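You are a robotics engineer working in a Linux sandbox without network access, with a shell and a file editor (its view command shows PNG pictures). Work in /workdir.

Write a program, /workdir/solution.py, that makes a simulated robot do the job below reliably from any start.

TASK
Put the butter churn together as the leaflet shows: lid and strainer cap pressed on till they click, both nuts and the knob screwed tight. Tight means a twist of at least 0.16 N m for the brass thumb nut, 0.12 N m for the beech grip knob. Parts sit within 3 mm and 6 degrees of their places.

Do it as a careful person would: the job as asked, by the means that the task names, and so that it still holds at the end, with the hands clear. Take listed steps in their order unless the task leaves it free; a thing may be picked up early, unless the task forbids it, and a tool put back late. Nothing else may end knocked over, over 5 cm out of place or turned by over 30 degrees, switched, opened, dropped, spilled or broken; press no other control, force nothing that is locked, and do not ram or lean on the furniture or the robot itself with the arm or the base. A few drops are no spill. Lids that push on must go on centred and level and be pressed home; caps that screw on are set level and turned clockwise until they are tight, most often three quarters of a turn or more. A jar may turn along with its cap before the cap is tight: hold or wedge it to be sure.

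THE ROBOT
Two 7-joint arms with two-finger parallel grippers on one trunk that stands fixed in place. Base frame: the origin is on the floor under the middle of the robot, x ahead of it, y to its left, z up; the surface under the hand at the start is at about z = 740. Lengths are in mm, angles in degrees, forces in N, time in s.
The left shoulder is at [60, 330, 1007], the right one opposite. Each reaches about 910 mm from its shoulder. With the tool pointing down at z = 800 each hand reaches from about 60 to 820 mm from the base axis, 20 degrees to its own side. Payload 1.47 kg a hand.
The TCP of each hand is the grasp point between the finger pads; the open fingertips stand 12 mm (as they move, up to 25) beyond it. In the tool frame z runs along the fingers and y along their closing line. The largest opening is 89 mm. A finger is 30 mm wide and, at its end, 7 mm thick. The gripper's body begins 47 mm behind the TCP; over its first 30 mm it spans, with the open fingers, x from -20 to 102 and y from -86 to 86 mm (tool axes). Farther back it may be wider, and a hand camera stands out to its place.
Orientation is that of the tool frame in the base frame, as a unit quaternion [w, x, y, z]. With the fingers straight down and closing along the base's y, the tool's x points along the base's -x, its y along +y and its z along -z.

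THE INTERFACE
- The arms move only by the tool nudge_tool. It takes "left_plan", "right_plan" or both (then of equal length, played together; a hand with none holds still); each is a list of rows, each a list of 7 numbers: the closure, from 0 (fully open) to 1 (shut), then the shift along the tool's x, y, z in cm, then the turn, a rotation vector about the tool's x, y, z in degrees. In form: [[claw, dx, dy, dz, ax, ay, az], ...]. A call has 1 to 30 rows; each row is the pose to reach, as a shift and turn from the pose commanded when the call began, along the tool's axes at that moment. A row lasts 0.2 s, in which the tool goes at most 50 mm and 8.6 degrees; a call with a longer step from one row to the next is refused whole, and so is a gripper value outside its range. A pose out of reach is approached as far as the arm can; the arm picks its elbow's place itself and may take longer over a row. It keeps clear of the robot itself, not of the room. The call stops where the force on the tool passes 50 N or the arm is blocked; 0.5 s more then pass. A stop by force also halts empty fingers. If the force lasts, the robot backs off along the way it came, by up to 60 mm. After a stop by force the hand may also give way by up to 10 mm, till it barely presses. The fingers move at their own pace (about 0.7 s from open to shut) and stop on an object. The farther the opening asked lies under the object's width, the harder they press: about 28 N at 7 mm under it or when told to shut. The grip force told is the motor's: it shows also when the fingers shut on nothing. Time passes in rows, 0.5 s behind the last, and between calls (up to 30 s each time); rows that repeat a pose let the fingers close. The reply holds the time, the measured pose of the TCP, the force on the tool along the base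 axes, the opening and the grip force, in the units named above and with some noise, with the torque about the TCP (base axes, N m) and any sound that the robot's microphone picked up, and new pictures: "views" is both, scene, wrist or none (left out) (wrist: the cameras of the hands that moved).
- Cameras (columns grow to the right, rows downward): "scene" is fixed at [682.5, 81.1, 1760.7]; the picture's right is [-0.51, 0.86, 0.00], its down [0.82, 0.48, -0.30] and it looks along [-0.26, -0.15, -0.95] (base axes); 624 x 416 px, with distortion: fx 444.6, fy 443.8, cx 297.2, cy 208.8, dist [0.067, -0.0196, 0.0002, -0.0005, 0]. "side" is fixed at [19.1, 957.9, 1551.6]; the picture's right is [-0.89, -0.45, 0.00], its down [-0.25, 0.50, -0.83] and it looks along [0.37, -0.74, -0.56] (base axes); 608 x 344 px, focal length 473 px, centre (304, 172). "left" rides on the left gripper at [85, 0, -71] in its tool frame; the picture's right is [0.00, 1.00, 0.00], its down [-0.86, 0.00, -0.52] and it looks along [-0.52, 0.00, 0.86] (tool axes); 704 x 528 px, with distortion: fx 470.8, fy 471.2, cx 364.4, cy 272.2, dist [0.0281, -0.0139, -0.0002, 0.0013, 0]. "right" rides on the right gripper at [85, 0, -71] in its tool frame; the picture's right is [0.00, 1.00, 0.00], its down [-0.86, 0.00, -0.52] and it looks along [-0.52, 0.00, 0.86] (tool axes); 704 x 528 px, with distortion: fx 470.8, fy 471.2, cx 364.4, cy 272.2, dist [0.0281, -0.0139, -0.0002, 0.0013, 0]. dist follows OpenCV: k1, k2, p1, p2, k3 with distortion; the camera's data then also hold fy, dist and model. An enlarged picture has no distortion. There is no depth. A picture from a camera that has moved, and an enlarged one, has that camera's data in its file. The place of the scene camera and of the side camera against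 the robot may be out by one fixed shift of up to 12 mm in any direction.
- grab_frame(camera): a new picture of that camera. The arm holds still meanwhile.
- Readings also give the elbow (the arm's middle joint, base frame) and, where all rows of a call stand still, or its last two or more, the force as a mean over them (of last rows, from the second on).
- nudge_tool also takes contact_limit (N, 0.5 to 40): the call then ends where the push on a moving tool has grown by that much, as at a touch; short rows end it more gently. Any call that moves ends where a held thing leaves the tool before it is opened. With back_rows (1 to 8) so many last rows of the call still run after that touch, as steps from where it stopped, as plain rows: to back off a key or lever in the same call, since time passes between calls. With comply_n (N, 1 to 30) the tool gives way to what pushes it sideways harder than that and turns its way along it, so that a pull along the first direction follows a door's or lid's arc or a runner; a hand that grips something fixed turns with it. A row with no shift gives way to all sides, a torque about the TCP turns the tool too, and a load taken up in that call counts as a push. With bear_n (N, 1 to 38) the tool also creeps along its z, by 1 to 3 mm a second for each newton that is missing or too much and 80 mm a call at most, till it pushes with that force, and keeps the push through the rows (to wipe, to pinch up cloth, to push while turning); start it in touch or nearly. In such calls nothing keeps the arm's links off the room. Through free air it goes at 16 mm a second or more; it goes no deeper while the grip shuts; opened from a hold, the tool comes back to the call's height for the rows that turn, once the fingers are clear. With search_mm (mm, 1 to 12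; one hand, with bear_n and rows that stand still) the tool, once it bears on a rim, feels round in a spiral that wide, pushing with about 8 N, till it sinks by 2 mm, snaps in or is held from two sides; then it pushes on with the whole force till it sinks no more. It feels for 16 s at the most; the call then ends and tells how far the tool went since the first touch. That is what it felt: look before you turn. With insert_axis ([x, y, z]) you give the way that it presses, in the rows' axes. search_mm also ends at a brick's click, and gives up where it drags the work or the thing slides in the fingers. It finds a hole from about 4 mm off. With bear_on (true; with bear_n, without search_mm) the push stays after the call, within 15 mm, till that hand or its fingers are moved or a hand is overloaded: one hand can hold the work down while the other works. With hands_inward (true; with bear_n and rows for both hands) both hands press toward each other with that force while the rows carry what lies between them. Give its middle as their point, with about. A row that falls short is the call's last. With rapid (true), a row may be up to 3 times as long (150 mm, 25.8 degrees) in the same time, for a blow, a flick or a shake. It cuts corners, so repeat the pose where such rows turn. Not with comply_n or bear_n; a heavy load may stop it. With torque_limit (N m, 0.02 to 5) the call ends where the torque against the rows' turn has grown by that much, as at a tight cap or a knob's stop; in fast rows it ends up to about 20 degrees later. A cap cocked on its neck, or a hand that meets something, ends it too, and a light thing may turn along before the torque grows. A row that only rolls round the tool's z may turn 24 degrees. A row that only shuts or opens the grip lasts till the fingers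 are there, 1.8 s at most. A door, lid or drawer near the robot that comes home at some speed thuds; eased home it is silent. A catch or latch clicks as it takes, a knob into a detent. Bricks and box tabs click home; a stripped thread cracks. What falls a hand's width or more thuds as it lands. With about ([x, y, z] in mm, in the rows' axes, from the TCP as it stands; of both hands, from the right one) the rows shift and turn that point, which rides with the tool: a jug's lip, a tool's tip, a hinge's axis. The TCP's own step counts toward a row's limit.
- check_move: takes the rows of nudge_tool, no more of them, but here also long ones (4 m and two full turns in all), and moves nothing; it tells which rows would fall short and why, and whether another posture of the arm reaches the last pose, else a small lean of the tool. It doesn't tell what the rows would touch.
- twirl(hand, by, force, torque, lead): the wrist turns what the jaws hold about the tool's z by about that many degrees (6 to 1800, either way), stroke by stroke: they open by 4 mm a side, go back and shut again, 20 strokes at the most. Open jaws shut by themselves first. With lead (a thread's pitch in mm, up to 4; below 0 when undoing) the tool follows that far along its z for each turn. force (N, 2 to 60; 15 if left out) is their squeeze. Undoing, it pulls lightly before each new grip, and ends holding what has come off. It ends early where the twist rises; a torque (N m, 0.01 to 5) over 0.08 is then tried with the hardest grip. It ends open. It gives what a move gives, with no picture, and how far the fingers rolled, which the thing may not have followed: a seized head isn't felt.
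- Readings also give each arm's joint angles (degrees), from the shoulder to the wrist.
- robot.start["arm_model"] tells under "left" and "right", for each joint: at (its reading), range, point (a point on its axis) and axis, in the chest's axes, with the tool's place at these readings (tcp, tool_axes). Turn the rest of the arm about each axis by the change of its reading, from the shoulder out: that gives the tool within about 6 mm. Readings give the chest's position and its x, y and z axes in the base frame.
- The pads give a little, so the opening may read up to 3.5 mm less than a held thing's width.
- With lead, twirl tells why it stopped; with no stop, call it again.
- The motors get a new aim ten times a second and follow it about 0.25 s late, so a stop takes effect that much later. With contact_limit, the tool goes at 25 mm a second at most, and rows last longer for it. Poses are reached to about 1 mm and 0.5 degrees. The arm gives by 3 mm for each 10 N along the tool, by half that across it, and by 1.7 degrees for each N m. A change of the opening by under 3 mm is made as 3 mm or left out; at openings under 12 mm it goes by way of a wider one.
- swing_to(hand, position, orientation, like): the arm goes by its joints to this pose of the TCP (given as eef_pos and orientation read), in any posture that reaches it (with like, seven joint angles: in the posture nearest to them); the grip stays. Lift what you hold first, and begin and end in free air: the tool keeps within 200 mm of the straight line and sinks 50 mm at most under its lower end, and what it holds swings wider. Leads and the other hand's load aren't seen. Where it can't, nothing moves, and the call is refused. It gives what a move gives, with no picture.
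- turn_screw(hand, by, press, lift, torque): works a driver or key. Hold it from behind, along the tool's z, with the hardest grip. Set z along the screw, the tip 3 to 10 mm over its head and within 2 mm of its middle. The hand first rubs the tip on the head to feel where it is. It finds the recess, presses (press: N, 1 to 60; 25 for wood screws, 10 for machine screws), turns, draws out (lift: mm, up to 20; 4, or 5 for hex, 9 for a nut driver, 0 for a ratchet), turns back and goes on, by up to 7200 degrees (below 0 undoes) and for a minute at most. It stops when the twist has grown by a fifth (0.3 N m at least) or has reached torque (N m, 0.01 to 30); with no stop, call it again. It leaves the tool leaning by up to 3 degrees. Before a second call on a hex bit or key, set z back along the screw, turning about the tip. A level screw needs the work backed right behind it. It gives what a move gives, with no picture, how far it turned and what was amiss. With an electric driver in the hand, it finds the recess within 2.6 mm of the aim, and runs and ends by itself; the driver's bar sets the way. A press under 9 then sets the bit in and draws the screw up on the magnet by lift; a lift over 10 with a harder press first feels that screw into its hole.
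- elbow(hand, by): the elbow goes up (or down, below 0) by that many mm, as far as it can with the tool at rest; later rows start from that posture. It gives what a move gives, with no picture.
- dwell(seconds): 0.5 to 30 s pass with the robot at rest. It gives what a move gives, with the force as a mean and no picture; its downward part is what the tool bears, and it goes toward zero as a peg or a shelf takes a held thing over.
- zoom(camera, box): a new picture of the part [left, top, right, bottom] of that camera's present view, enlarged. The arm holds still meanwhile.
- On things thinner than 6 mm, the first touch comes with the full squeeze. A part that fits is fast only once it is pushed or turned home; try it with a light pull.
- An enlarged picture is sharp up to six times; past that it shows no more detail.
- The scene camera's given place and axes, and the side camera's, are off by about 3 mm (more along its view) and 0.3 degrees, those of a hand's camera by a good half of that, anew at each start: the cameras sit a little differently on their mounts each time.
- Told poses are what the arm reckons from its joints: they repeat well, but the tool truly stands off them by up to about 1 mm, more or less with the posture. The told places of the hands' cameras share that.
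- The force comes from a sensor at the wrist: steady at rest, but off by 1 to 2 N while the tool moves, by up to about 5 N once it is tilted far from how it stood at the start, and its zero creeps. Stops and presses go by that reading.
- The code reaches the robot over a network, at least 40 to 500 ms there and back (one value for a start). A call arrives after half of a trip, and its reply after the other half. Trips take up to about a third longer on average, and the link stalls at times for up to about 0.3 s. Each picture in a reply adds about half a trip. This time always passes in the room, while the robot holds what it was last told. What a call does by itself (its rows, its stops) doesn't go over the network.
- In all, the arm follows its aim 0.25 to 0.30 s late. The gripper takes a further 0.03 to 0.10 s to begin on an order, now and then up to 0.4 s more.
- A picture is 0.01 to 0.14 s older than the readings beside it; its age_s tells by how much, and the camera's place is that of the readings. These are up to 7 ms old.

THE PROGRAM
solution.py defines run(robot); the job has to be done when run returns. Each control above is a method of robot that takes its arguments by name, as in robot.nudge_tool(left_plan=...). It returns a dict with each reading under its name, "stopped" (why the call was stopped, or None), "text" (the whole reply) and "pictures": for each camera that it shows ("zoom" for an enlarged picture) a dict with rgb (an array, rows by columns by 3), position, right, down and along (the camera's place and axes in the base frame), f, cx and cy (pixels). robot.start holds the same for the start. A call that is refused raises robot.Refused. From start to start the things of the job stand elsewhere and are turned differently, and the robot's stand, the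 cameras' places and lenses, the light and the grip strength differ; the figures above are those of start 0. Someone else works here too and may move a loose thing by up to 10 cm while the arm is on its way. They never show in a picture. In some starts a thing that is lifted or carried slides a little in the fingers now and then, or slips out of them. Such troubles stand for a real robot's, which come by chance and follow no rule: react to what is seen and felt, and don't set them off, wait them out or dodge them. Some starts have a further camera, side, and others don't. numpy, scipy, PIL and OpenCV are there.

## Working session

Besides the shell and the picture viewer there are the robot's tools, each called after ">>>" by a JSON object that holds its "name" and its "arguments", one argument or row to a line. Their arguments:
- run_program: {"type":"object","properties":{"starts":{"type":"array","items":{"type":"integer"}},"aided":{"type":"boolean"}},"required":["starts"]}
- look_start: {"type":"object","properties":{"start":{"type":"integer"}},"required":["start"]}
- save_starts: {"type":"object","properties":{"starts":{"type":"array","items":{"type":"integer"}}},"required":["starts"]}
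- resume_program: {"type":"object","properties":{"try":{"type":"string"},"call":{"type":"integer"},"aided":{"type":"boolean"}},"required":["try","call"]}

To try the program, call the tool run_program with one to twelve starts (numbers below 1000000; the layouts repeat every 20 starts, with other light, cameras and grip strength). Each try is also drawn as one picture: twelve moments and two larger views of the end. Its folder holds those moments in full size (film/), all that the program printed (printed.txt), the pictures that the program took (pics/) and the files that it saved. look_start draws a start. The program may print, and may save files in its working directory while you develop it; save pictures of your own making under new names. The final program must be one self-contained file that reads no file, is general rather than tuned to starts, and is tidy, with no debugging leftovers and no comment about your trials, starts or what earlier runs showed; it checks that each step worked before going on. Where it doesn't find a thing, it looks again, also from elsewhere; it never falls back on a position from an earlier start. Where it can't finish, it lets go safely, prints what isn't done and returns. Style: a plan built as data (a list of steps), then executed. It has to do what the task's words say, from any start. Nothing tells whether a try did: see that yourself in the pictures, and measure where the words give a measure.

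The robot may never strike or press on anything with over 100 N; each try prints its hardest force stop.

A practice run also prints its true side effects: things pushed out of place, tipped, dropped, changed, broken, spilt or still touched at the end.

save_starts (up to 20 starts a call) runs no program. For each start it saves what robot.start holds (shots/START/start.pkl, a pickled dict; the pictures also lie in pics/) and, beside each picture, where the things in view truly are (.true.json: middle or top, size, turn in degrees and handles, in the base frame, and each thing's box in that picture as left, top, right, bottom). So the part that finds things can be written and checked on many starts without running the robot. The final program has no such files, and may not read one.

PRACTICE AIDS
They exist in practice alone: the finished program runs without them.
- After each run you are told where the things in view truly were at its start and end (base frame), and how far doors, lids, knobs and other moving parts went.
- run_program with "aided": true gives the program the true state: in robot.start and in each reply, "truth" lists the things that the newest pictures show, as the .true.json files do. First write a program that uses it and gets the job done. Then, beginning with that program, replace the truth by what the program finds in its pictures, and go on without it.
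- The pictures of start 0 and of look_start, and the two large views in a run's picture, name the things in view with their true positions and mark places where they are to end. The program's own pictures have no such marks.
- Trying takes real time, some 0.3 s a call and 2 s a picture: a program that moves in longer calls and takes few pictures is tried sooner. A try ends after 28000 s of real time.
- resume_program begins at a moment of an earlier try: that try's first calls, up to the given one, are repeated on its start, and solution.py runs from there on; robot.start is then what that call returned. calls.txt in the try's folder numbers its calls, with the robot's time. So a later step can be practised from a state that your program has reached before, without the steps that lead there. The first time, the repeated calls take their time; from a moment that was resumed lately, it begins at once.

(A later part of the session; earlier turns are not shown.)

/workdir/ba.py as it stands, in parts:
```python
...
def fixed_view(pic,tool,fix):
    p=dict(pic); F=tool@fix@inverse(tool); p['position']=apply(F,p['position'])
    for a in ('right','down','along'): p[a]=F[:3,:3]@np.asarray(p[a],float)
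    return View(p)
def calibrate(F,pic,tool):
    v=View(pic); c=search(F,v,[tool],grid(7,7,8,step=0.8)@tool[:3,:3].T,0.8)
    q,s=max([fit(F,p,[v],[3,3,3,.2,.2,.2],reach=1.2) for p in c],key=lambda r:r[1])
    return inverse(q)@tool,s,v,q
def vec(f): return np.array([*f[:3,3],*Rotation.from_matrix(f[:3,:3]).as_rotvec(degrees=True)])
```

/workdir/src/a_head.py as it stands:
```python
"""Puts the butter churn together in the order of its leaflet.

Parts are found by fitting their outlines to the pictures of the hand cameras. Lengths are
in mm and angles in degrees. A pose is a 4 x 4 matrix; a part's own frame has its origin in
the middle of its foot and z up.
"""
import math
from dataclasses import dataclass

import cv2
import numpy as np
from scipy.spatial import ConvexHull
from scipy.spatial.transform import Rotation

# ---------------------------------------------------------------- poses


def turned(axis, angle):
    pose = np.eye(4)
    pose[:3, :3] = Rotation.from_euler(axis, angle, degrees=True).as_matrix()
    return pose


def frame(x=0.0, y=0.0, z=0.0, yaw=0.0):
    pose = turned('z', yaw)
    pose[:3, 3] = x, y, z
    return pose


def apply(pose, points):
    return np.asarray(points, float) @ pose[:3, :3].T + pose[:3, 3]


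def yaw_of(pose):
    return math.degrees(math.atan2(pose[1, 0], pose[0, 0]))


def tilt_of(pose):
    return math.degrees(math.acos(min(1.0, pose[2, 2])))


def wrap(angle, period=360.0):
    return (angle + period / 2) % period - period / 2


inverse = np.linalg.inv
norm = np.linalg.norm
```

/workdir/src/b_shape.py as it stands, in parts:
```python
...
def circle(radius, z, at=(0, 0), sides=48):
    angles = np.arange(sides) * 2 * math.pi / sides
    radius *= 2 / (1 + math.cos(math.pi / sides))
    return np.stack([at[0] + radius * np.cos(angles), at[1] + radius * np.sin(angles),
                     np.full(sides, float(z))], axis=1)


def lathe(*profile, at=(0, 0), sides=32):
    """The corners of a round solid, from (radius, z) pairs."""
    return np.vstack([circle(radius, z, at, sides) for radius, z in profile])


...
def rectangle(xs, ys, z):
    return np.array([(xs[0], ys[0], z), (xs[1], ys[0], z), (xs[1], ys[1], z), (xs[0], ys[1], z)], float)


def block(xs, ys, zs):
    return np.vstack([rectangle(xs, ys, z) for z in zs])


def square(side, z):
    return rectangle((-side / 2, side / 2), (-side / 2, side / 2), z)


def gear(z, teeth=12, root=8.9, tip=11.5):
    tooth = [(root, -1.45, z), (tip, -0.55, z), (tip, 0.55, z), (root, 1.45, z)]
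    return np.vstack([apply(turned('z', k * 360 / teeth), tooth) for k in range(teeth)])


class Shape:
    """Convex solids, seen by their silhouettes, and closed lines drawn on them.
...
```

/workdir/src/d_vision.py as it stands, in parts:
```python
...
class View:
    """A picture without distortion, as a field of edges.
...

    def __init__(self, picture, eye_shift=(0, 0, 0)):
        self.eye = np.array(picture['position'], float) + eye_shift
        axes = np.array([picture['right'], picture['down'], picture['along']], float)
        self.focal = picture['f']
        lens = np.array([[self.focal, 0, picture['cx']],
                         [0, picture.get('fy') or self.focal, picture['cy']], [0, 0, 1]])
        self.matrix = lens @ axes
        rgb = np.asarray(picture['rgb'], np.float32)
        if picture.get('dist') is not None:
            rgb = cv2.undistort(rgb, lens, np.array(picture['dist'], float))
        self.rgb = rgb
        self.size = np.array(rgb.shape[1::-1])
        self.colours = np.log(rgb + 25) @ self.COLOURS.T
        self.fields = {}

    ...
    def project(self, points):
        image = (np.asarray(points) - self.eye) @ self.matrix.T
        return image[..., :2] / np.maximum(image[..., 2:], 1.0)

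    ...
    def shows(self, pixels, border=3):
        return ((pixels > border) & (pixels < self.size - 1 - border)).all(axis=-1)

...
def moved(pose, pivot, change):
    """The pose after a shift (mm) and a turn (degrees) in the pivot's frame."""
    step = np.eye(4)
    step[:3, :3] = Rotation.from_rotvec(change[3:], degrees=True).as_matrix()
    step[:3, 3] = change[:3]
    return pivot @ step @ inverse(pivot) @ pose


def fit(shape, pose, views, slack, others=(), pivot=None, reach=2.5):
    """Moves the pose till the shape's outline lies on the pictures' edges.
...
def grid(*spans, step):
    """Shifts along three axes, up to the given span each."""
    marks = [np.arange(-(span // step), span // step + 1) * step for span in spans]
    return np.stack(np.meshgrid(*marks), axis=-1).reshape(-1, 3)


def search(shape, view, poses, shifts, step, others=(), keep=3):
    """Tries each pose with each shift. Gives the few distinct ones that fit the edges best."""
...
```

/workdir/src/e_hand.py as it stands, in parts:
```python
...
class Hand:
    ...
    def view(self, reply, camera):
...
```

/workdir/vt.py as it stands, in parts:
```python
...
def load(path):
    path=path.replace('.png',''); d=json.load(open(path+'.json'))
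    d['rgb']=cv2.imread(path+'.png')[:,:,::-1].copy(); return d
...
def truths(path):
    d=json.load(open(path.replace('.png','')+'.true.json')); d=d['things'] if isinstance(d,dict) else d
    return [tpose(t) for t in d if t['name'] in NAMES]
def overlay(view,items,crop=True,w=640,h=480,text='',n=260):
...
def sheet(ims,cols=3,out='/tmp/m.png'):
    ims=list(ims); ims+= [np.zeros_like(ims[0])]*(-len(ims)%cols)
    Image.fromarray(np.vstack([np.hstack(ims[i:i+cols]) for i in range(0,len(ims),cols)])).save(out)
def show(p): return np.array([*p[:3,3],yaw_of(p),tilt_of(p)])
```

View /workdir/start0/pics/000_scene.png

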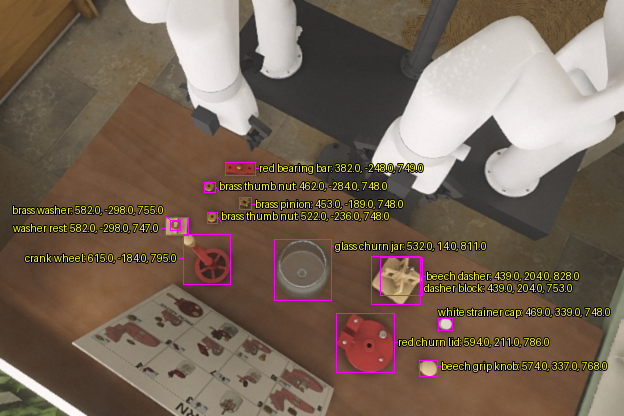

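```bash
cd /workdir; cat > /tmp/t7.py <<'E'
exec(open('/workdir/ba.py').read())
L=pickle.load(open('runs/022_start2/ds.pkl','rb'))
ims=[]
for o in L:
    if o['kind']=='survey': ims.append(cv2.resize(o['pic']['rgb'],(640,480)))
W=[o for o in L if o['kind']=='washer']
for o in (W[0],W[4]): ims.append(cv2.resize(o['pic']['rgb'],(640,480)))
sheet(ims,3)
E
python3 /tmp/t7.py; ls runs/004*/pics | head -50
```

```text
000_left.json
000_left.png
000_right.json
000_right.png
000_scene.json
000_scene.png
000_side.json
000_side.png
006_right.json
006_right.png
007_zoom.json
007_zoom.png
012_right.json
012_right.png
013_zoom.json
013_zoom.png
018_right.json
018_right.png
019_zoom.json
019_zoom.png
023_right.json
023_right.png
024_zoom.json
024_zoom.png
029_right.json
029_right.png
030_zoom.json
030_zoom.png
036_right.json
036_right.png
037_zoom.json
037_zoom.png
042_right.json
042_right.png
043_zoom.json
043_zoom.png
048_right.json
048_right.png
049_zoom.json
049_zoom.png
054_right.json
054_right.png
055_zoom.json
055_zoom.png
060_right.json
060_right.png
061_zoom.json
061_zoom.png
066_right.json
066_right.png
```

View /tmp/m.png

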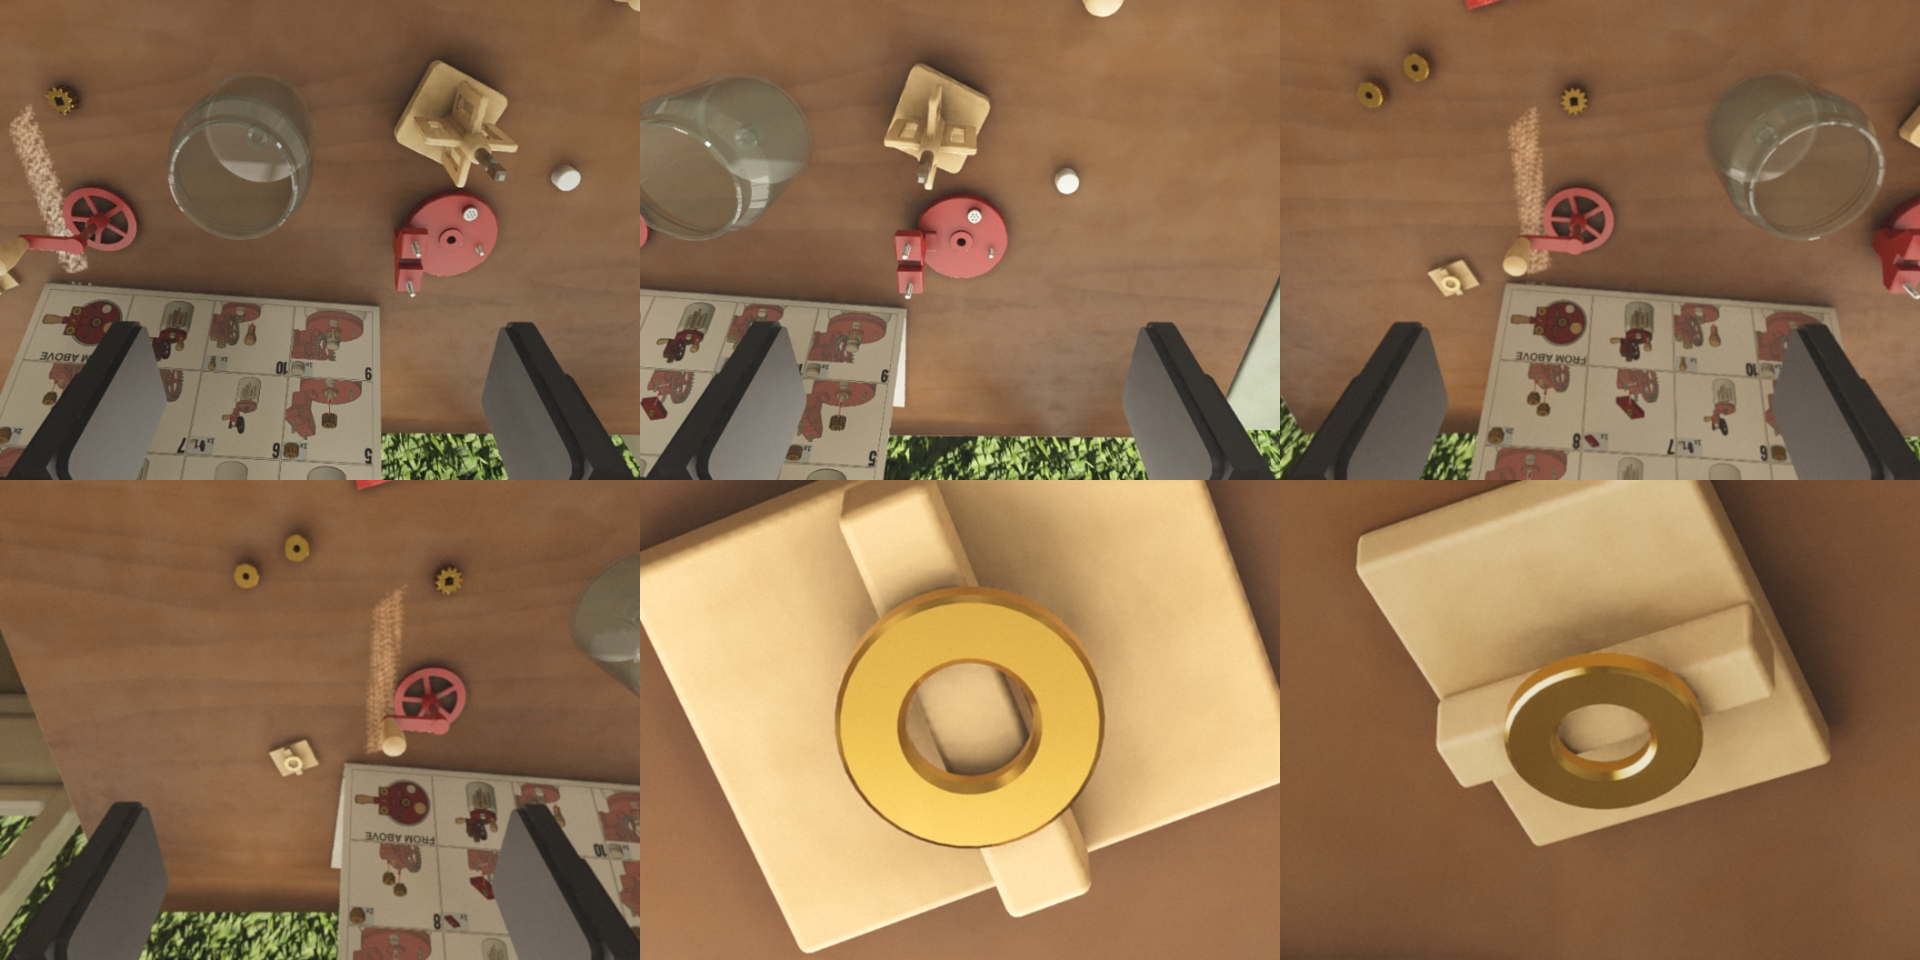

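>>> {"name": "save_starts", "arguments": {
  "starts": [100,101,102,103,104,105,106,107,108,109,110,111,112,113,114,115,116,117,118,119]
}}

```text
shots/100: start.pkl, pics/000_scene.true.json, pics/000_right.true.json, pics/000_left.true.json, pics/000_side.true.json
shots/101: start.pkl, pics/000_scene.true.json, pics/000_right.true.json, pics/000_left.true.json, pics/000_side.true.json
shots/102: start.pkl, pics/000_scene.true.json, pics/000_right.true.json, pics/000_left.true.json, pics/000_side.true.json
shots/103: start.pkl, pics/000_scene.true.json, pics/000_right.true.json, pics/000_left.true.json, pics/000_side.true.json
shots/104: start.pkl, pics/000_scene.true.json, pics/000_right.true.json, pics/000_left.true.json, pics/000_side.true.json
shots/105: start.pkl, pics/000_scene.true.json, pics/000_right.true.json, pics/000_left.true.json, pics/000_side.true.json
shots/106: start.pkl, pics/000_scene.true.json, pics/000_right.true.json, pics/000_left.true.json, pics/000_side.true.json
shots/107: start.pkl, pics/000_scene.true.json, pics/000_right.true.json, pics/000_left.true.json, pics/000_side.true.json
shots/108: start.pkl, pics/000_scene.true.json, pics/000_right.true.json, pics/000_left.true.json, pics/000_side.true.json
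shots/109: start.pkl, pics/000_scene.true.json, pics/000_right.true.json, pics/000_left.true.json, pics/000_side.true.json
shots/110: start.pkl, pics/000_scene.true.json, pics/000_right.true.json, pics/000_left.true.json, pics/000_side.true.json
shots/111: start.pkl, pics/000_scene.true.json, pics/000_right.true.json, pics/000_left.true.json, pics/000_side.true.json
shots/112: start.pkl, pics/000_scene.true.json, pics/000_right.true.json, pics/000_left.true.json, pics/000_side.true.json
shots/113: start.pkl, pics/000_scene.true.json, pics/000_right.true.json, pics/000_left.true.json, pics/000_side.true.json
shots/114: start.pkl, pics/000_scene.true.json, pics/000_right.true.json, pics/000_left.true.json, pics/000_side.true.json
shots/115: start.pkl, pics/000_scene.true.json, pics/000_right.true.json, pics/000_left.true.json, pics/000_side.true.json
shots/116: start.pkl, pics/000_scene.true.json, pics/000_right.true.json, pics/000_left.true.json, pics/000_side.true.json
shots/117: start.pkl, pics/000_scene.true.json, pics/000_right.true.json, pics/000_left.true.json, pics/000_side.true.json
shots/118: start.pkl, pics/000_scene.true.json, pics/000_right.true.json, pics/000_left.true.json, pics/000_side.true.json
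shots/119: start.pkl, pics/000_scene.true.json, pics/000_right.true.json, pics/000_left.true.json, pics/000_side.true.json
```

```bash
cd /workdir; cat > /tmp/t8.py <<'E'
exec(open('/workdir/vt.py').read())
import pickle
for s in list(range(100,120)):
    if not os.path.exists('shots/%d'%s): continue
    T={}
    for c in ('scene','left','right','side'):
        f='shots/%d/pics/000_%s.true.json'%(s,c)
        if os.path.exists(f):
            for t in json.load(open(f))['things']: T.setdefault(t['name'],t)
    r=pickle.load(open('shots/%d/start.pkl'%s,'rb')); l=T.get('leaflet')
    print(s,T['glass churn jar']['centre'],T['glass churn jar']['foot_top_z'][0],l and (l['centre'],l['size'],l['yaw']),np.round(r['left_eef_pos']),np.round(r['right_eef_pos']),round(r['pictures']['left']['f']),r['pictures']['left']['rgb'].shape[:2])
E
python3 /tmp/t8.py; cat shots/3/pics/000_left.json
```

```text
100 [532.0, 14.0, 811.0] 740.0 None [ 373.  118. 1081.] [ 408. -218. 1052.] 471 (528, 704)
101 [523.0, 17.0, 811.0] 740.0 None [ 422.  188. 1078.] [ 366. -140. 1077.] 471 (528, 704)
102 [510.0, 39.0, 811.0] 740.0 None [ 372.  122. 1085.] [ 416. -202. 1078.] 471 (528, 704)
103 [519.0, 27.0, 811.0] 740.0 None [ 456.  218. 1051.] [ 417. -200. 1073.] 471 (528, 704)
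104 [481.0, 15.0, 811.0] 740.0 ([788.0, 9.0, 873.0], [420.0, 193.0, 265.0], -85.0) [ 437.  152. 1030.] [ 435. -158. 1072.] 471 (528, 704)
105 [462.0, 33.0, 811.0] 740.0 None [ 420.  196. 1088.] [ 372. -124. 1120.] 471 (528, 704)
106 [522.0, -12.0, 811.0] 740.0 None [ 362.  150. 1094.] [ 350. -174. 1126.] 471 (528, 704)
107 [512.0, 25.0, 811.0] 740.0 None [ 352.  172. 1114.] [ 337. -200. 1128.] 471 (528, 704)
108 [477.0, 34.0, 811.0] 740.0 None [ 449.  113. 1046.] [ 440. -282. 1025.] 471 (528, 704)
109 [478.0, 3.0, 811.0] 740.0 None [ 361.  154. 1131.] [ 358. -158. 1124.] 471 (528, 704)
110 [490.0, 26.0, 811.0] 740.0 None [ 444.  129. 1025.] [ 423. -188. 1031.] 471 (528, 704)
111 [530.0, 54.0, 811.0] 740.0 None [ 364.  143. 1126.] [ 407. -220. 1088.] 471 (528, 704)
112 [492.0, -12.0, 811.0] 740.0 None [ 441.  137. 1058.] [ 394. -243. 1086.] 471 (528, 704)
113 [472.0, 1.0, 811.0] 740.0 None [ 359.  155. 1123.] [ 416. -204. 1023.] 471 (528, 704)
114 [539.0, 22.0, 811.0] 740.0 None [ 413.  208. 1054.] [ 435. -158. 1060.] 471 (528, 704)
115 [483.0, 38.0, 811.0] 740.0 None [ 357.  161. 1111.] [ 409. -216. 1035.] 471 (528, 704)
116 [542.0, 25.0, 811.0] 740.0 None [ 377.  106. 1094.] [ 395. -240. 1098.] 471 (528, 704)
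117 [486.0, 7.0, 811.0] 740.0 None [ 364.  144. 1084.] [ 394. -242. 1114.] 471 (528, 704)
118 [516.0, 3.0, 811.0] 740.0 None [ 370.  130. 1128.] [ 418. -199. 1065.] 471 (528, 704)
119 [487.0, 5.0, 811.0] 740.0 None [ 424.  186. 1072.] [ 410. -215. 1032.] 471 (528, 704)
{"position": [280.1, 141.1, 1153.1], "right": [-0.0011, 1.0, 0.0004], "down": [0.8568, 0.0007, 0.5157], "along": [0.5157, 0.0009, -0.8568], "f": 470.8, "cx": 364.4, "cy": 272.2, "fy": 471.2, "dist": [0.0281, -0.0139, -0.0002, 0.0013, 0], "model": "radial", "age_s": 0.082}
```

```bash
cd /workdir; python3 - <<'E'
import re
s=open('src/c_models.py').read()
new='''
STUDS = ((53.1, -24), (53.1, 24))
KNOB_STUD = (-34, 12)
STRAINER = (-14.1, -35.2)

SHAPES = {
    'jar': Shape(
        [lathe((57.7, 5), (57.7, 112), sides=48)],
        [circle(50.4, 138.2), circle(48, 141.6), circle(54.9, 5.9), circle(10.8, 27.2), circle(5.1, 27.2)],
        clear=True),
    'dasher': Shape(
        [block((-37.5, 37.5), (-3, 3), (26.5, 92.7)), block((-3, 3), (-37.5, 37.5), (26.5, 92.7)),
         lathe((8.5, 24.6), (8.5, 114), (7.5, 115)), lathe((5, 115), (5, 142.6)),
         np.vstack([square(7.07, 142.6), square(7.07, 160.3), square(3.9, 163.5)])],
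        period=90),
    'lid': Shape(
        [lathe((53, 0), (53, 14.8), (52, 15.8), sides=64), lathe((13.1, 15.8), (13.1, 19.5)),
         lathe((7.65, 15.8), (7.65, 24), (6.85, 24.8), at=STRAINER),
         lathe((3, 15.8), (3, 28), (2.3, 29), at=KNOB_STUD, sides=16),
         block((40.2, 66), (6.4, 35.2), (59.3, 70.4)), block((40.2, 66), (-35.2, -6.4), (59.3, 70.4)),
         np.vstack([rectangle((40.2, 66), (-35.2, 35.2), 59.3), rectangle((40.2, 66), (-11, 11), 40.2)]),
         *[lathe((3, 70.4), (3, 90.7), (2.3, 91.7), at=stud, sides=16) for stud in STUDS]],
        [circle(5.2, 19.5)],
        [block((37, 54), (-12, 12), (15.8, 40.2))],
        period=360),
    'washer': Shape([lathe((11.52, 0.85), (11.52, 2.76), (10.8, 3.05))], [circle(5.6, 3.05)]),
    'pinion': Shape([], [gear(15.8), square(7.8, 15.8)], [lathe((8.5, 0), (8.5, 15.8))], period=90),
    'wheel': Shape(
        [lathe((40.07, 4.4), (40.07, 9.2), sides=64), lathe((9, 9.2), (9, 24), (7, 26)),
         lathe((5, 26), (5, 54.5)), lathe((6.5, 54.5), (9, 57.4), (9, 66.2)),
         np.vstack([block((0, 0), (-8.2, 8.2), (60.1, 64.3)), block((52, 52), (-7.1, 7.1), (60.1, 64.3))]),
         lathe((7.1, 60.1), (6.9, 65.6), (11.4, 93), (11.3, 100.4), (11, 107.4), at=(52, 0))],
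        [circle(30.8, 9.2)],
        period=360),
    'bar': Shape(
        [block((-13, 13), (-35, 35), (0.7, 10)), lathe((6, 10), (6, 17.3), (4.2, 19.2))],
        [circle(3.65, 10, (0, -24), 24), circle(3.65, 10, (0, 24), 24)],
        period=180),
    'nut': Shape([], [circle(10.5, 17.3), circle(3.32, 17.3, sides=24)],
                 [lathe((8.3, 0), (8.3, 5)), lathe((11.2, 5), (11.2, 16))]),
    'cap': Shape([lathe((11.53, 0), (11.53, 14.8), (11.25, 15.7))]),
    'knob': Shape([lathe((9.24, 21), (14.95, 35.8), (14.95, 47.6), (13.6, 50.5), (6, 55)),
                   lathe((9, 0), (9.2, 21))]),
    'rest': Shape([block((-25, 25), (-20, 20), (0, 4)), block((-5, 5), (-20, 20), (4, 14))], period=180),
    'leaflet': Shape([np.vstack([rectangle((-210, 210), (-96, -94), 0), rectangle((-210, 210), (30, 32), 265)])],
                     period=360),
}


def finger_shape(opening):
    """Both fingers at this opening, in the tool's frame."""
    tip, solids = tip_reach(opening) + 0.4, []
    for side in (-1, 1):
        face, plate, back, rib = (side * (opening / 2 + depth) for depth in (-0.26, 3.17, 9.1, 14.2))
        solids += [np.vstack([block((-13.6, 13.6), (plate, back), (tip - 32, tip)),
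                              block((-13.45, 13.45), (face, face), (tip - 32, tip - 2.55))]),
                   block((-8, 8), (back, rib), (tip - 32, tip - 11))]
    return Shape(solids, period=360)


def tip_reach(opening):
    """How far the fingertips stand beyond the TCP."""
    return float(np.interp(opening, [8, 16, 26, 36, 50, 70, 88.8], [25, 25.1, 24.9, 24.2, 22.7, 18.5, 12.2]))

'''
open('src/c_models.py','w').write(new)
s=open('src/b_shape.py').read()
s=s.replace('''def gear(z, teeth=12, root=8.9, tip=11.5):
    tooth = [(root, -1.45, z), (tip, -0.55, z), (tip, 0.55, z), (root, 1.45, z)]''','''def gear(z, teeth=12, root=9.6, tip=12.45):
    tooth = [(root, -1.62, z), (tip, -0.87, z), (tip, 0.87, z), (root, 1.62, z)]''')
open('src/b_shape.py','w').write(s)
E
cat > /tmp/t9.py <<'E'
exec(open('/workdir/ba.py').read())
ims=[]
for st in (2,7):
    L=pickle.load(open('runs/022_start%d/ds.pkl'%st,'rb'))
    T={}
    for o in L:
        for k,p in o['truth']: T[k]=p
    print(show(T['leaflet']) if 'leaflet' in T else None)
    S=[o for o in L if o['kind']=='survey']
    if 'leaflet' in T: ims.append(overlay(View(S[2]['pic']),[(SHAPES['leaflet'],T['leaflet'])],crop=False,n=600))
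    W=[o for o in L if o['kind']=='washer']
    for o in (W[1],W[4]):
        v=fixed_view(o['pic'],o['tool'],moved(np.eye(4),np.eye(4),np.array(saved['cam']['022_start%dright'%st])))
        w,_=fit(SHAPES['washer'],T['washer'],[v],[2,2,.1,0,0,0])
        r=T['rest'].copy(); r[:2,3]=w[:2,3]
        ims.append(overlay(v,[(SHAPES['rest'],r),(SHAPES['washer'],w)],crop=False))
sheet(ims,3)
E
python3 /tmp/t9.py
```

```text
[815. -42. 740. -95.   0.]
[841. -66. 740. -76.   0.]
```

View /tmp/m.png

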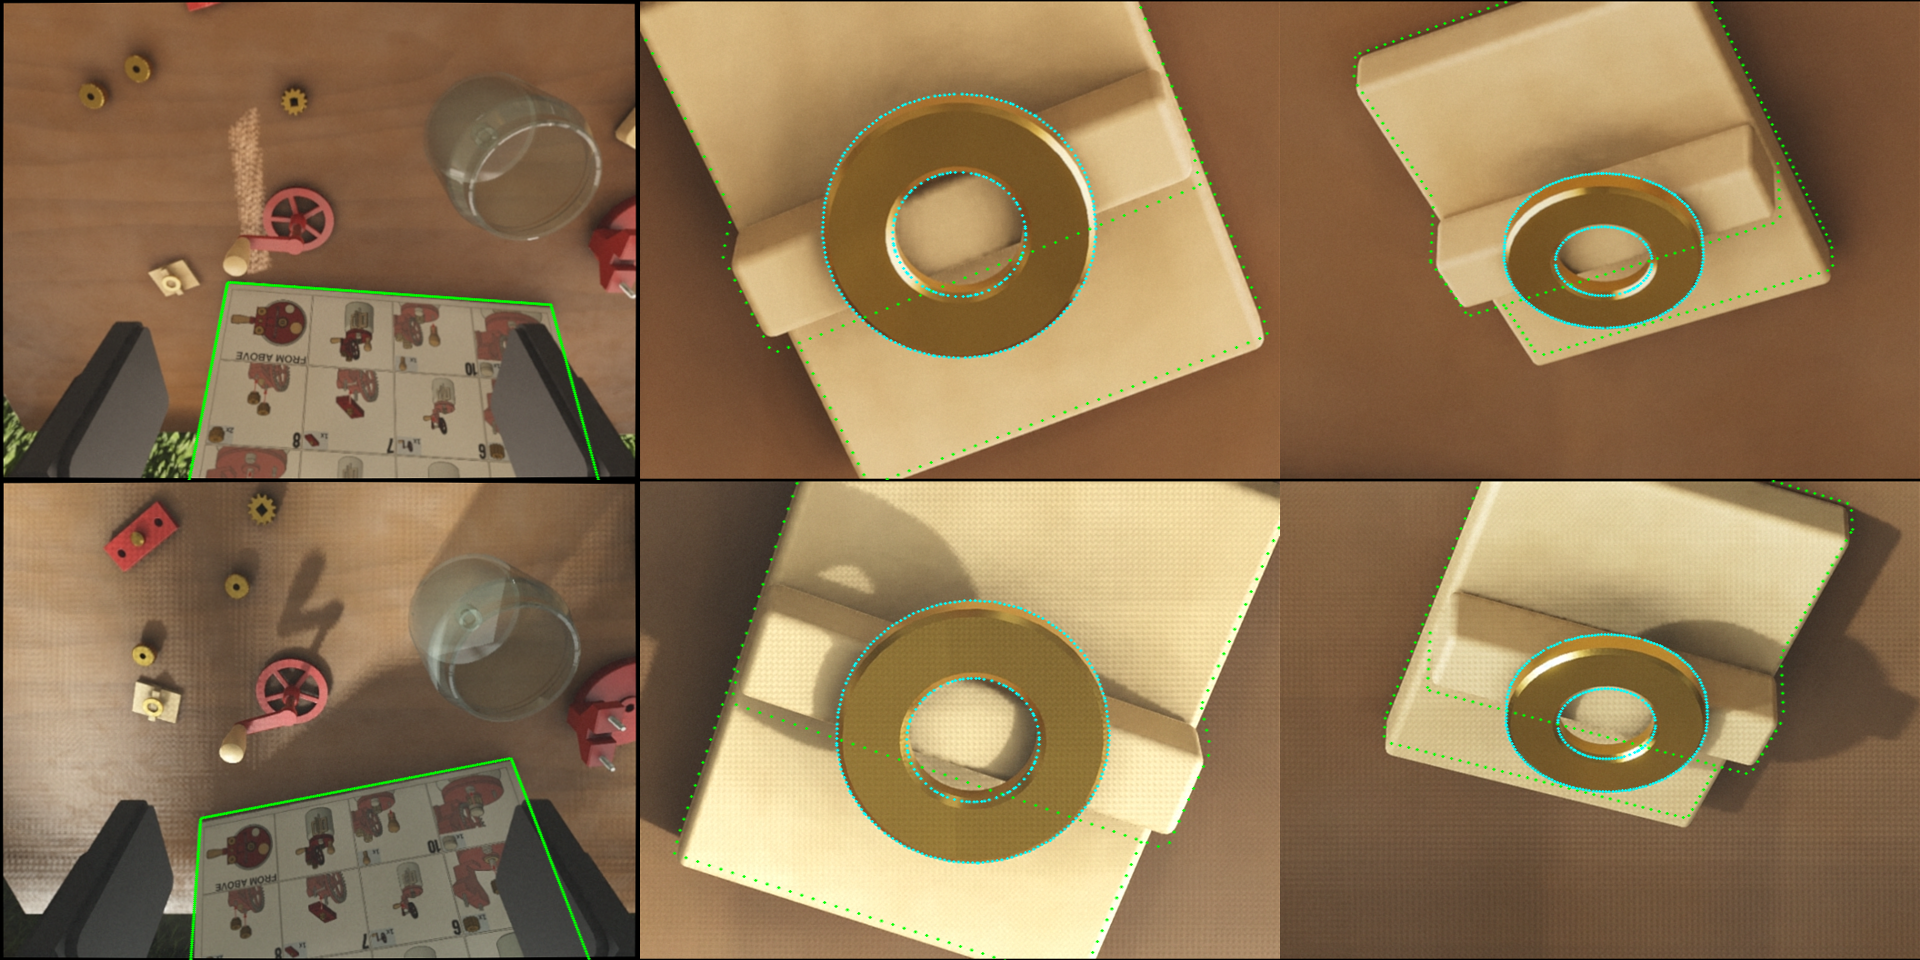

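```bash
cd /workdir; python3 - <<'E'
s=open('src/c_models.py').read()
s=s.replace("Shape([block((-25, 25), (-20, 20), (0, 4)), block((-5, 5), (-20, 20), (4, 14))], period=180)","Shape([block((-24.8, 24.8), (-19.8, 19.8), (0.5, 5.7)), block((-3.8, 3.8), (-19.8, 19.8), (5.7, 13.7))],\n                  period=180)")
s=s.replace("[circle(5.6, 3.05)]","[circle(6.25, 3.05), circle(5.54, 2.3)]")
open('src/c_models.py','w').write(s)
s=open('src/d_vision.py').read()
s=s.replace("""            rgb = cv2.undistort(rgb, lens, np.array(picture['dist'], float))
""","""            maps = cv2.initUndistortRectifyMap(lens, np.array(picture['dist'], float), None, lens,
                                               rgb.shape[1::-1], cv2.CV_32FC1)
            rgb = cv2.remap(rgb, *maps, cv2.INTER_LINEAR, borderMode=cv2.BORDER_REPLICATE)
""")
s=s.replace("def __init__(self, picture, eye_shift=(0, 0, 0)):","def __init__(self, picture):").replace("np.array(picture['position'], float) + eye_shift","np.array(picture['position'], float)")
open('src/d_vision.py','w').write(s)
E
cat > /tmp/t10.py <<'E'
exec(open('/workdir/vt.py').read())
def turns(shape,step):
    return np.arange(0,shape.period,np.degrees(2*step/shape.radius)) if shape.period else [0]
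def scan(shape,view,z,keep=4):
    step=float(np.clip(shape.radius/10,2,5)); half=step*round(45/step); 
    cells=grid(270,540,0,step=2*half)+(540,0,z)
    cells=cells[view.shows(view.project(cells+shape.middle),-half*1.3)]
    poses=[frame(*c,y) for c in cells for y in turns(shape,step)]
    return search(shape,view,poses,grid(half,half,0,step=step),step,keep=keep)
kinds=sys.argv[1].split(','); res={k:[] for k in kinds}; tm={k:0 for k in kinds}
for s in range(int(sys.argv[2]),int(sys.argv[3])):
    for h in ('left','right'):
        f='shots/%d/pics/000_%s'%(s,h); v=View(load(f)); T=truths(f)
        for k in kinds:
            sh=SHAPES[k]; t=[p for n,p in T if n==k and v.shows(v.project(apply(p,sh.middle)),15)]
            if not t or (h=='left')!=(k in('jar','dasher','lid','cap','knob')): continue
            t0=time.time(); c=scan(sh,v,t[0][2,3],keep=8); tm[k]+=time.time()-t0
            for p in t:
                d=[norm(q[:2,3]-p[:2,3]) for q in c]; r=[i for i,x in enumerate(d) if x<10]
                res[k].append((s,r[0] if r else 99,int(abs(wrap(yaw_of(c[r[0]])-yaw_of(p),sh.period or 1))) if r else 0))
for k in kinds: print(k,len(res[k]),'t %.1f'%(tm[k]/max(1,len(res[k]))),[x for x in res[k] if x[1]>(k=='nut') or x[2]>12])
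E
(timeout 550 python3 /tmp/t10.py jar,dasher,lid,cap,knob,nut 100 120 > /tmp/o1 &  timeout 550 python3 /tmp/t10.py wheel,washer,rest,pinion,bar 100 120 > /tmp/o2; wait); cat /tmp/o1 /tmp/o2
```

```text
jar 20 t 0.4 [(113, 99, 0)]
dasher 20 t 1.7 [(101, 99, 0), (102, 99, 0), (104, 99, 0), (105, 99, 0), (106, 6, 1), (107, 3, 1), (109, 99, 0), (110, 99, 0), (111, 99, 0), (112, 99, 0), (113, 3, 4), (114, 99, 0), (115, 2, 1), (116, 1, 3), (117, 2, 4), (119, 7, 3)]
lid 20 t 15.3 [(104, 1, 47)]
cap 20 t 1.0 []
knob 20 t 0.9 [(114, 1, 0), (117, 1, 0)]
nut 40 t 0.5 [(111, 2, 0), (112, 2, 0), (113, 2, 0)]
wheel 20 t 9.9 [(100, 0, 64), (105, 0, 120), (112, 0, 88), (116, 0, 89)]
washer 20 t 0.7 [(100, 3, 0), (101, 2, 0), (102, 3, 0), (104, 2, 0), (105, 3, 0), (106, 99, 0), (107, 2, 0), (109, 2, 0), (110, 2, 0), (113, 5, 0), (115, 3, 0), (116, 2, 0), (118, 1, 0), (119, 3, 0)]
rest 16 t 4.5 []
pinion 19 t 3.7 [(100, 99, 0), (101, 0, 29), (102, 99, 0), (104, 0, 27), (105, 99, 0), (106, 0, 27), (107, 99, 0), (110, 3, 2), (111, 99, 0), (112, 99, 0), (113, 99, 0), (114, 0, 30), (115, 99, 0), (116, 1, 4), (117, 6, 28), (119, 0, 27)]
bar 19 t 4.9 []
```

```bash
cd /workdir; cat > /tmp/t11.py <<'E'
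exec(open('/tmp/t10.py').read().split("kinds=")[0])
ims=[]
for s,h,k in [(101,'left','dasher'),(102,'left','dasher'),(110,'left','dasher'),(113,'left','jar'),(104,'left','lid'),(105,'right','wheel')]:
    f='shots/%d/pics/000_%s'%(s,h); v=View(load(f)); T=truths(f); t=[p for n,p in T if n==k][0]
    c=scan(SHAPES[k],v,t[2,3],keep=3)
    ims.append(overlay(v,[(SHAPES[k],p) for p in [t]+c],crop=False,n=120,text=str(s)))
sheet(ims)
E
python3 /tmp/t11.py
```

```text
(no output)
```

View /tmp/m.png

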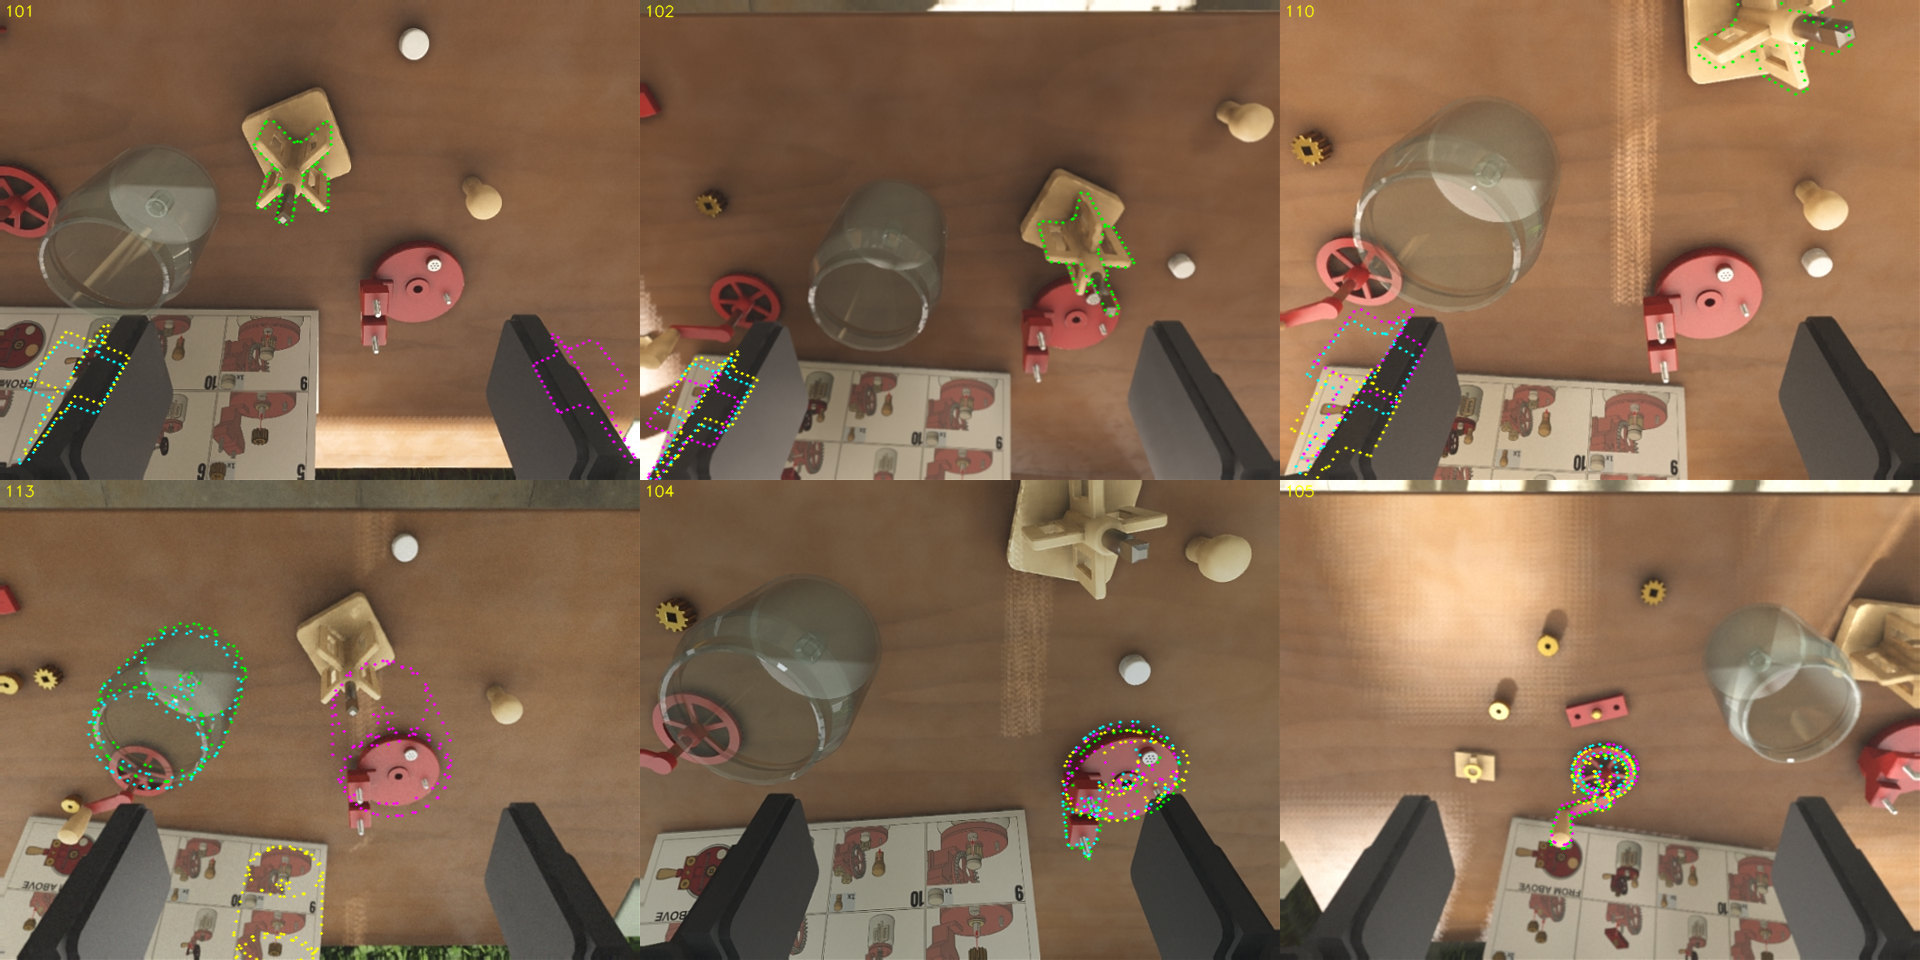

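```bash
cd /workdir; python3 - <<'E'
s=open('src/c_models.py').read()
a=s.index('def finger_shape'); b=s.index('def tip_reach')
s=s[:a]+'''def finger_shape(opening):
    """Both fingers at this opening, in the tool's frame."""
    tip, solids, cores = tip_reach(opening) + 0.4, [], []
    for side in (-1, 1):
        face, plate, back, rib = (side * (opening / 2 + depth) for depth in (-0.26, 3.17, 9.1, 15))
        solids.append(np.vstack([block((-13.6, 13.6), (plate, back), (tip - 32, tip)),
                                 block((-13.45, 13.45), (face, face), (tip - 32, tip - 2.55))]))
        cores += [block((-9, 9), (plate, rib), (tip - 32, tip - 9)),
                  block((-15, 15), (face - side, rib + 8 * side), (tip - 70, tip - 31))]
    return Shape(solids, cores=cores, period=360)


'''+s[b:]
open('src/c_models.py','w').write(s)
E
cat > /tmp/t5.py <<'E'
exec(open('/workdir/ba.py').read())
F=finger_shape(88.8); A=[]; ims=[]
for s in list(range(20))+list(range(100,120)):
    r=pickle.load(open('shots/%d/start.pkl'%s,'rb'))
    for h in ('left','right'):
        q=r[h+'_orientation']; T=np.eye(4); T[:3,:3]=Rotation.from_quat([*q[1:],q[0]]).as_matrix(); T[:3,3]=r[h+'_eef_pos']
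        fix,sc,v,q=calibrate(F,r['pictures'][h],T); A.append([s,h=='right',*vec(fix),sc])
        if (s,h) in ((5,'left'),(1,'right'),(2,'right'),(7,'left')):
            v.rgb=255*(v.rgb/255)**0.5; o=overlay(v,[(F,q)],crop=False,w=2112,h=1584,n=300); ims.append(np.hstack([o[1000:1500,200:680],o[1000:1500,-560:-80]]))
A=np.array(A); print(A[(np.abs(A[:,2:5]).max(1)>3.5)|(A[:,-1]<0.6)|(A[:,0]==2)|(A[:,0]==7)]); print(A.mean(0),A.std(0),A.min(0)); sheet(ims,2)
E
python3 /tmp/t5.py
```

```text
[[  1.     1.     4.02   1.7   -4.33  -0.01   0.02  -0.     0.7 ]
 [  2.     0.     1.11   2.2   -1.5    0.1    0.    -0.1    0.73]
 [  2.     1.    -0.41   1.32   1.93   0.17   0.    -0.19   0.72]
 [  5.     1.    -2.12  -0.96   3.88   0.04  -0.    -0.03   0.76]
 [  7.     0.     1.97  -0.8   -0.1    0.05   0.02  -0.05   0.71]
 [  7.     1.    -1.21  -0.55   1.86  -0.12   0.03   0.11   0.73]
 [ 14.     1.     1.72  -0.96  -3.81   0.05   0.01  -0.04   0.67]
 [ 15.     1.    -2.15  -1.61   4.16   0.13   0.01  -0.14   0.76]
 [ 16.     0.     2.78   0.3   -5.21   0.02   0.    -0.05   0.71]
 [103.     0.     3.03  -1.82  -4.17  -0.04   0.01   0.03   0.73]
 [111.     0.    -0.19  -1.55   3.78  -0.02   0.    -0.01   0.68]
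 [112.     0.     0.45   3.79  -0.02   0.07   0.02  -0.06   0.72]
 [112.     1.     2.54  -1.82  -1.95  -0.03   0.01   0.01   0.59]
 [114.     1.    -1.66  -0.75   3.74   0.05  -0.    -0.06   0.73]]
[59.5   0.5   0.17  0.07 -0.01  0.01  0.01 -0.01  0.73] [50.33  0.5   1.4   1.26  1.9   0.06  0.01  0.06  0.04] [ 0.    0.   -3.06 -2.3  -5.21 -0.14 -0.02 -0.19  0.59]
```

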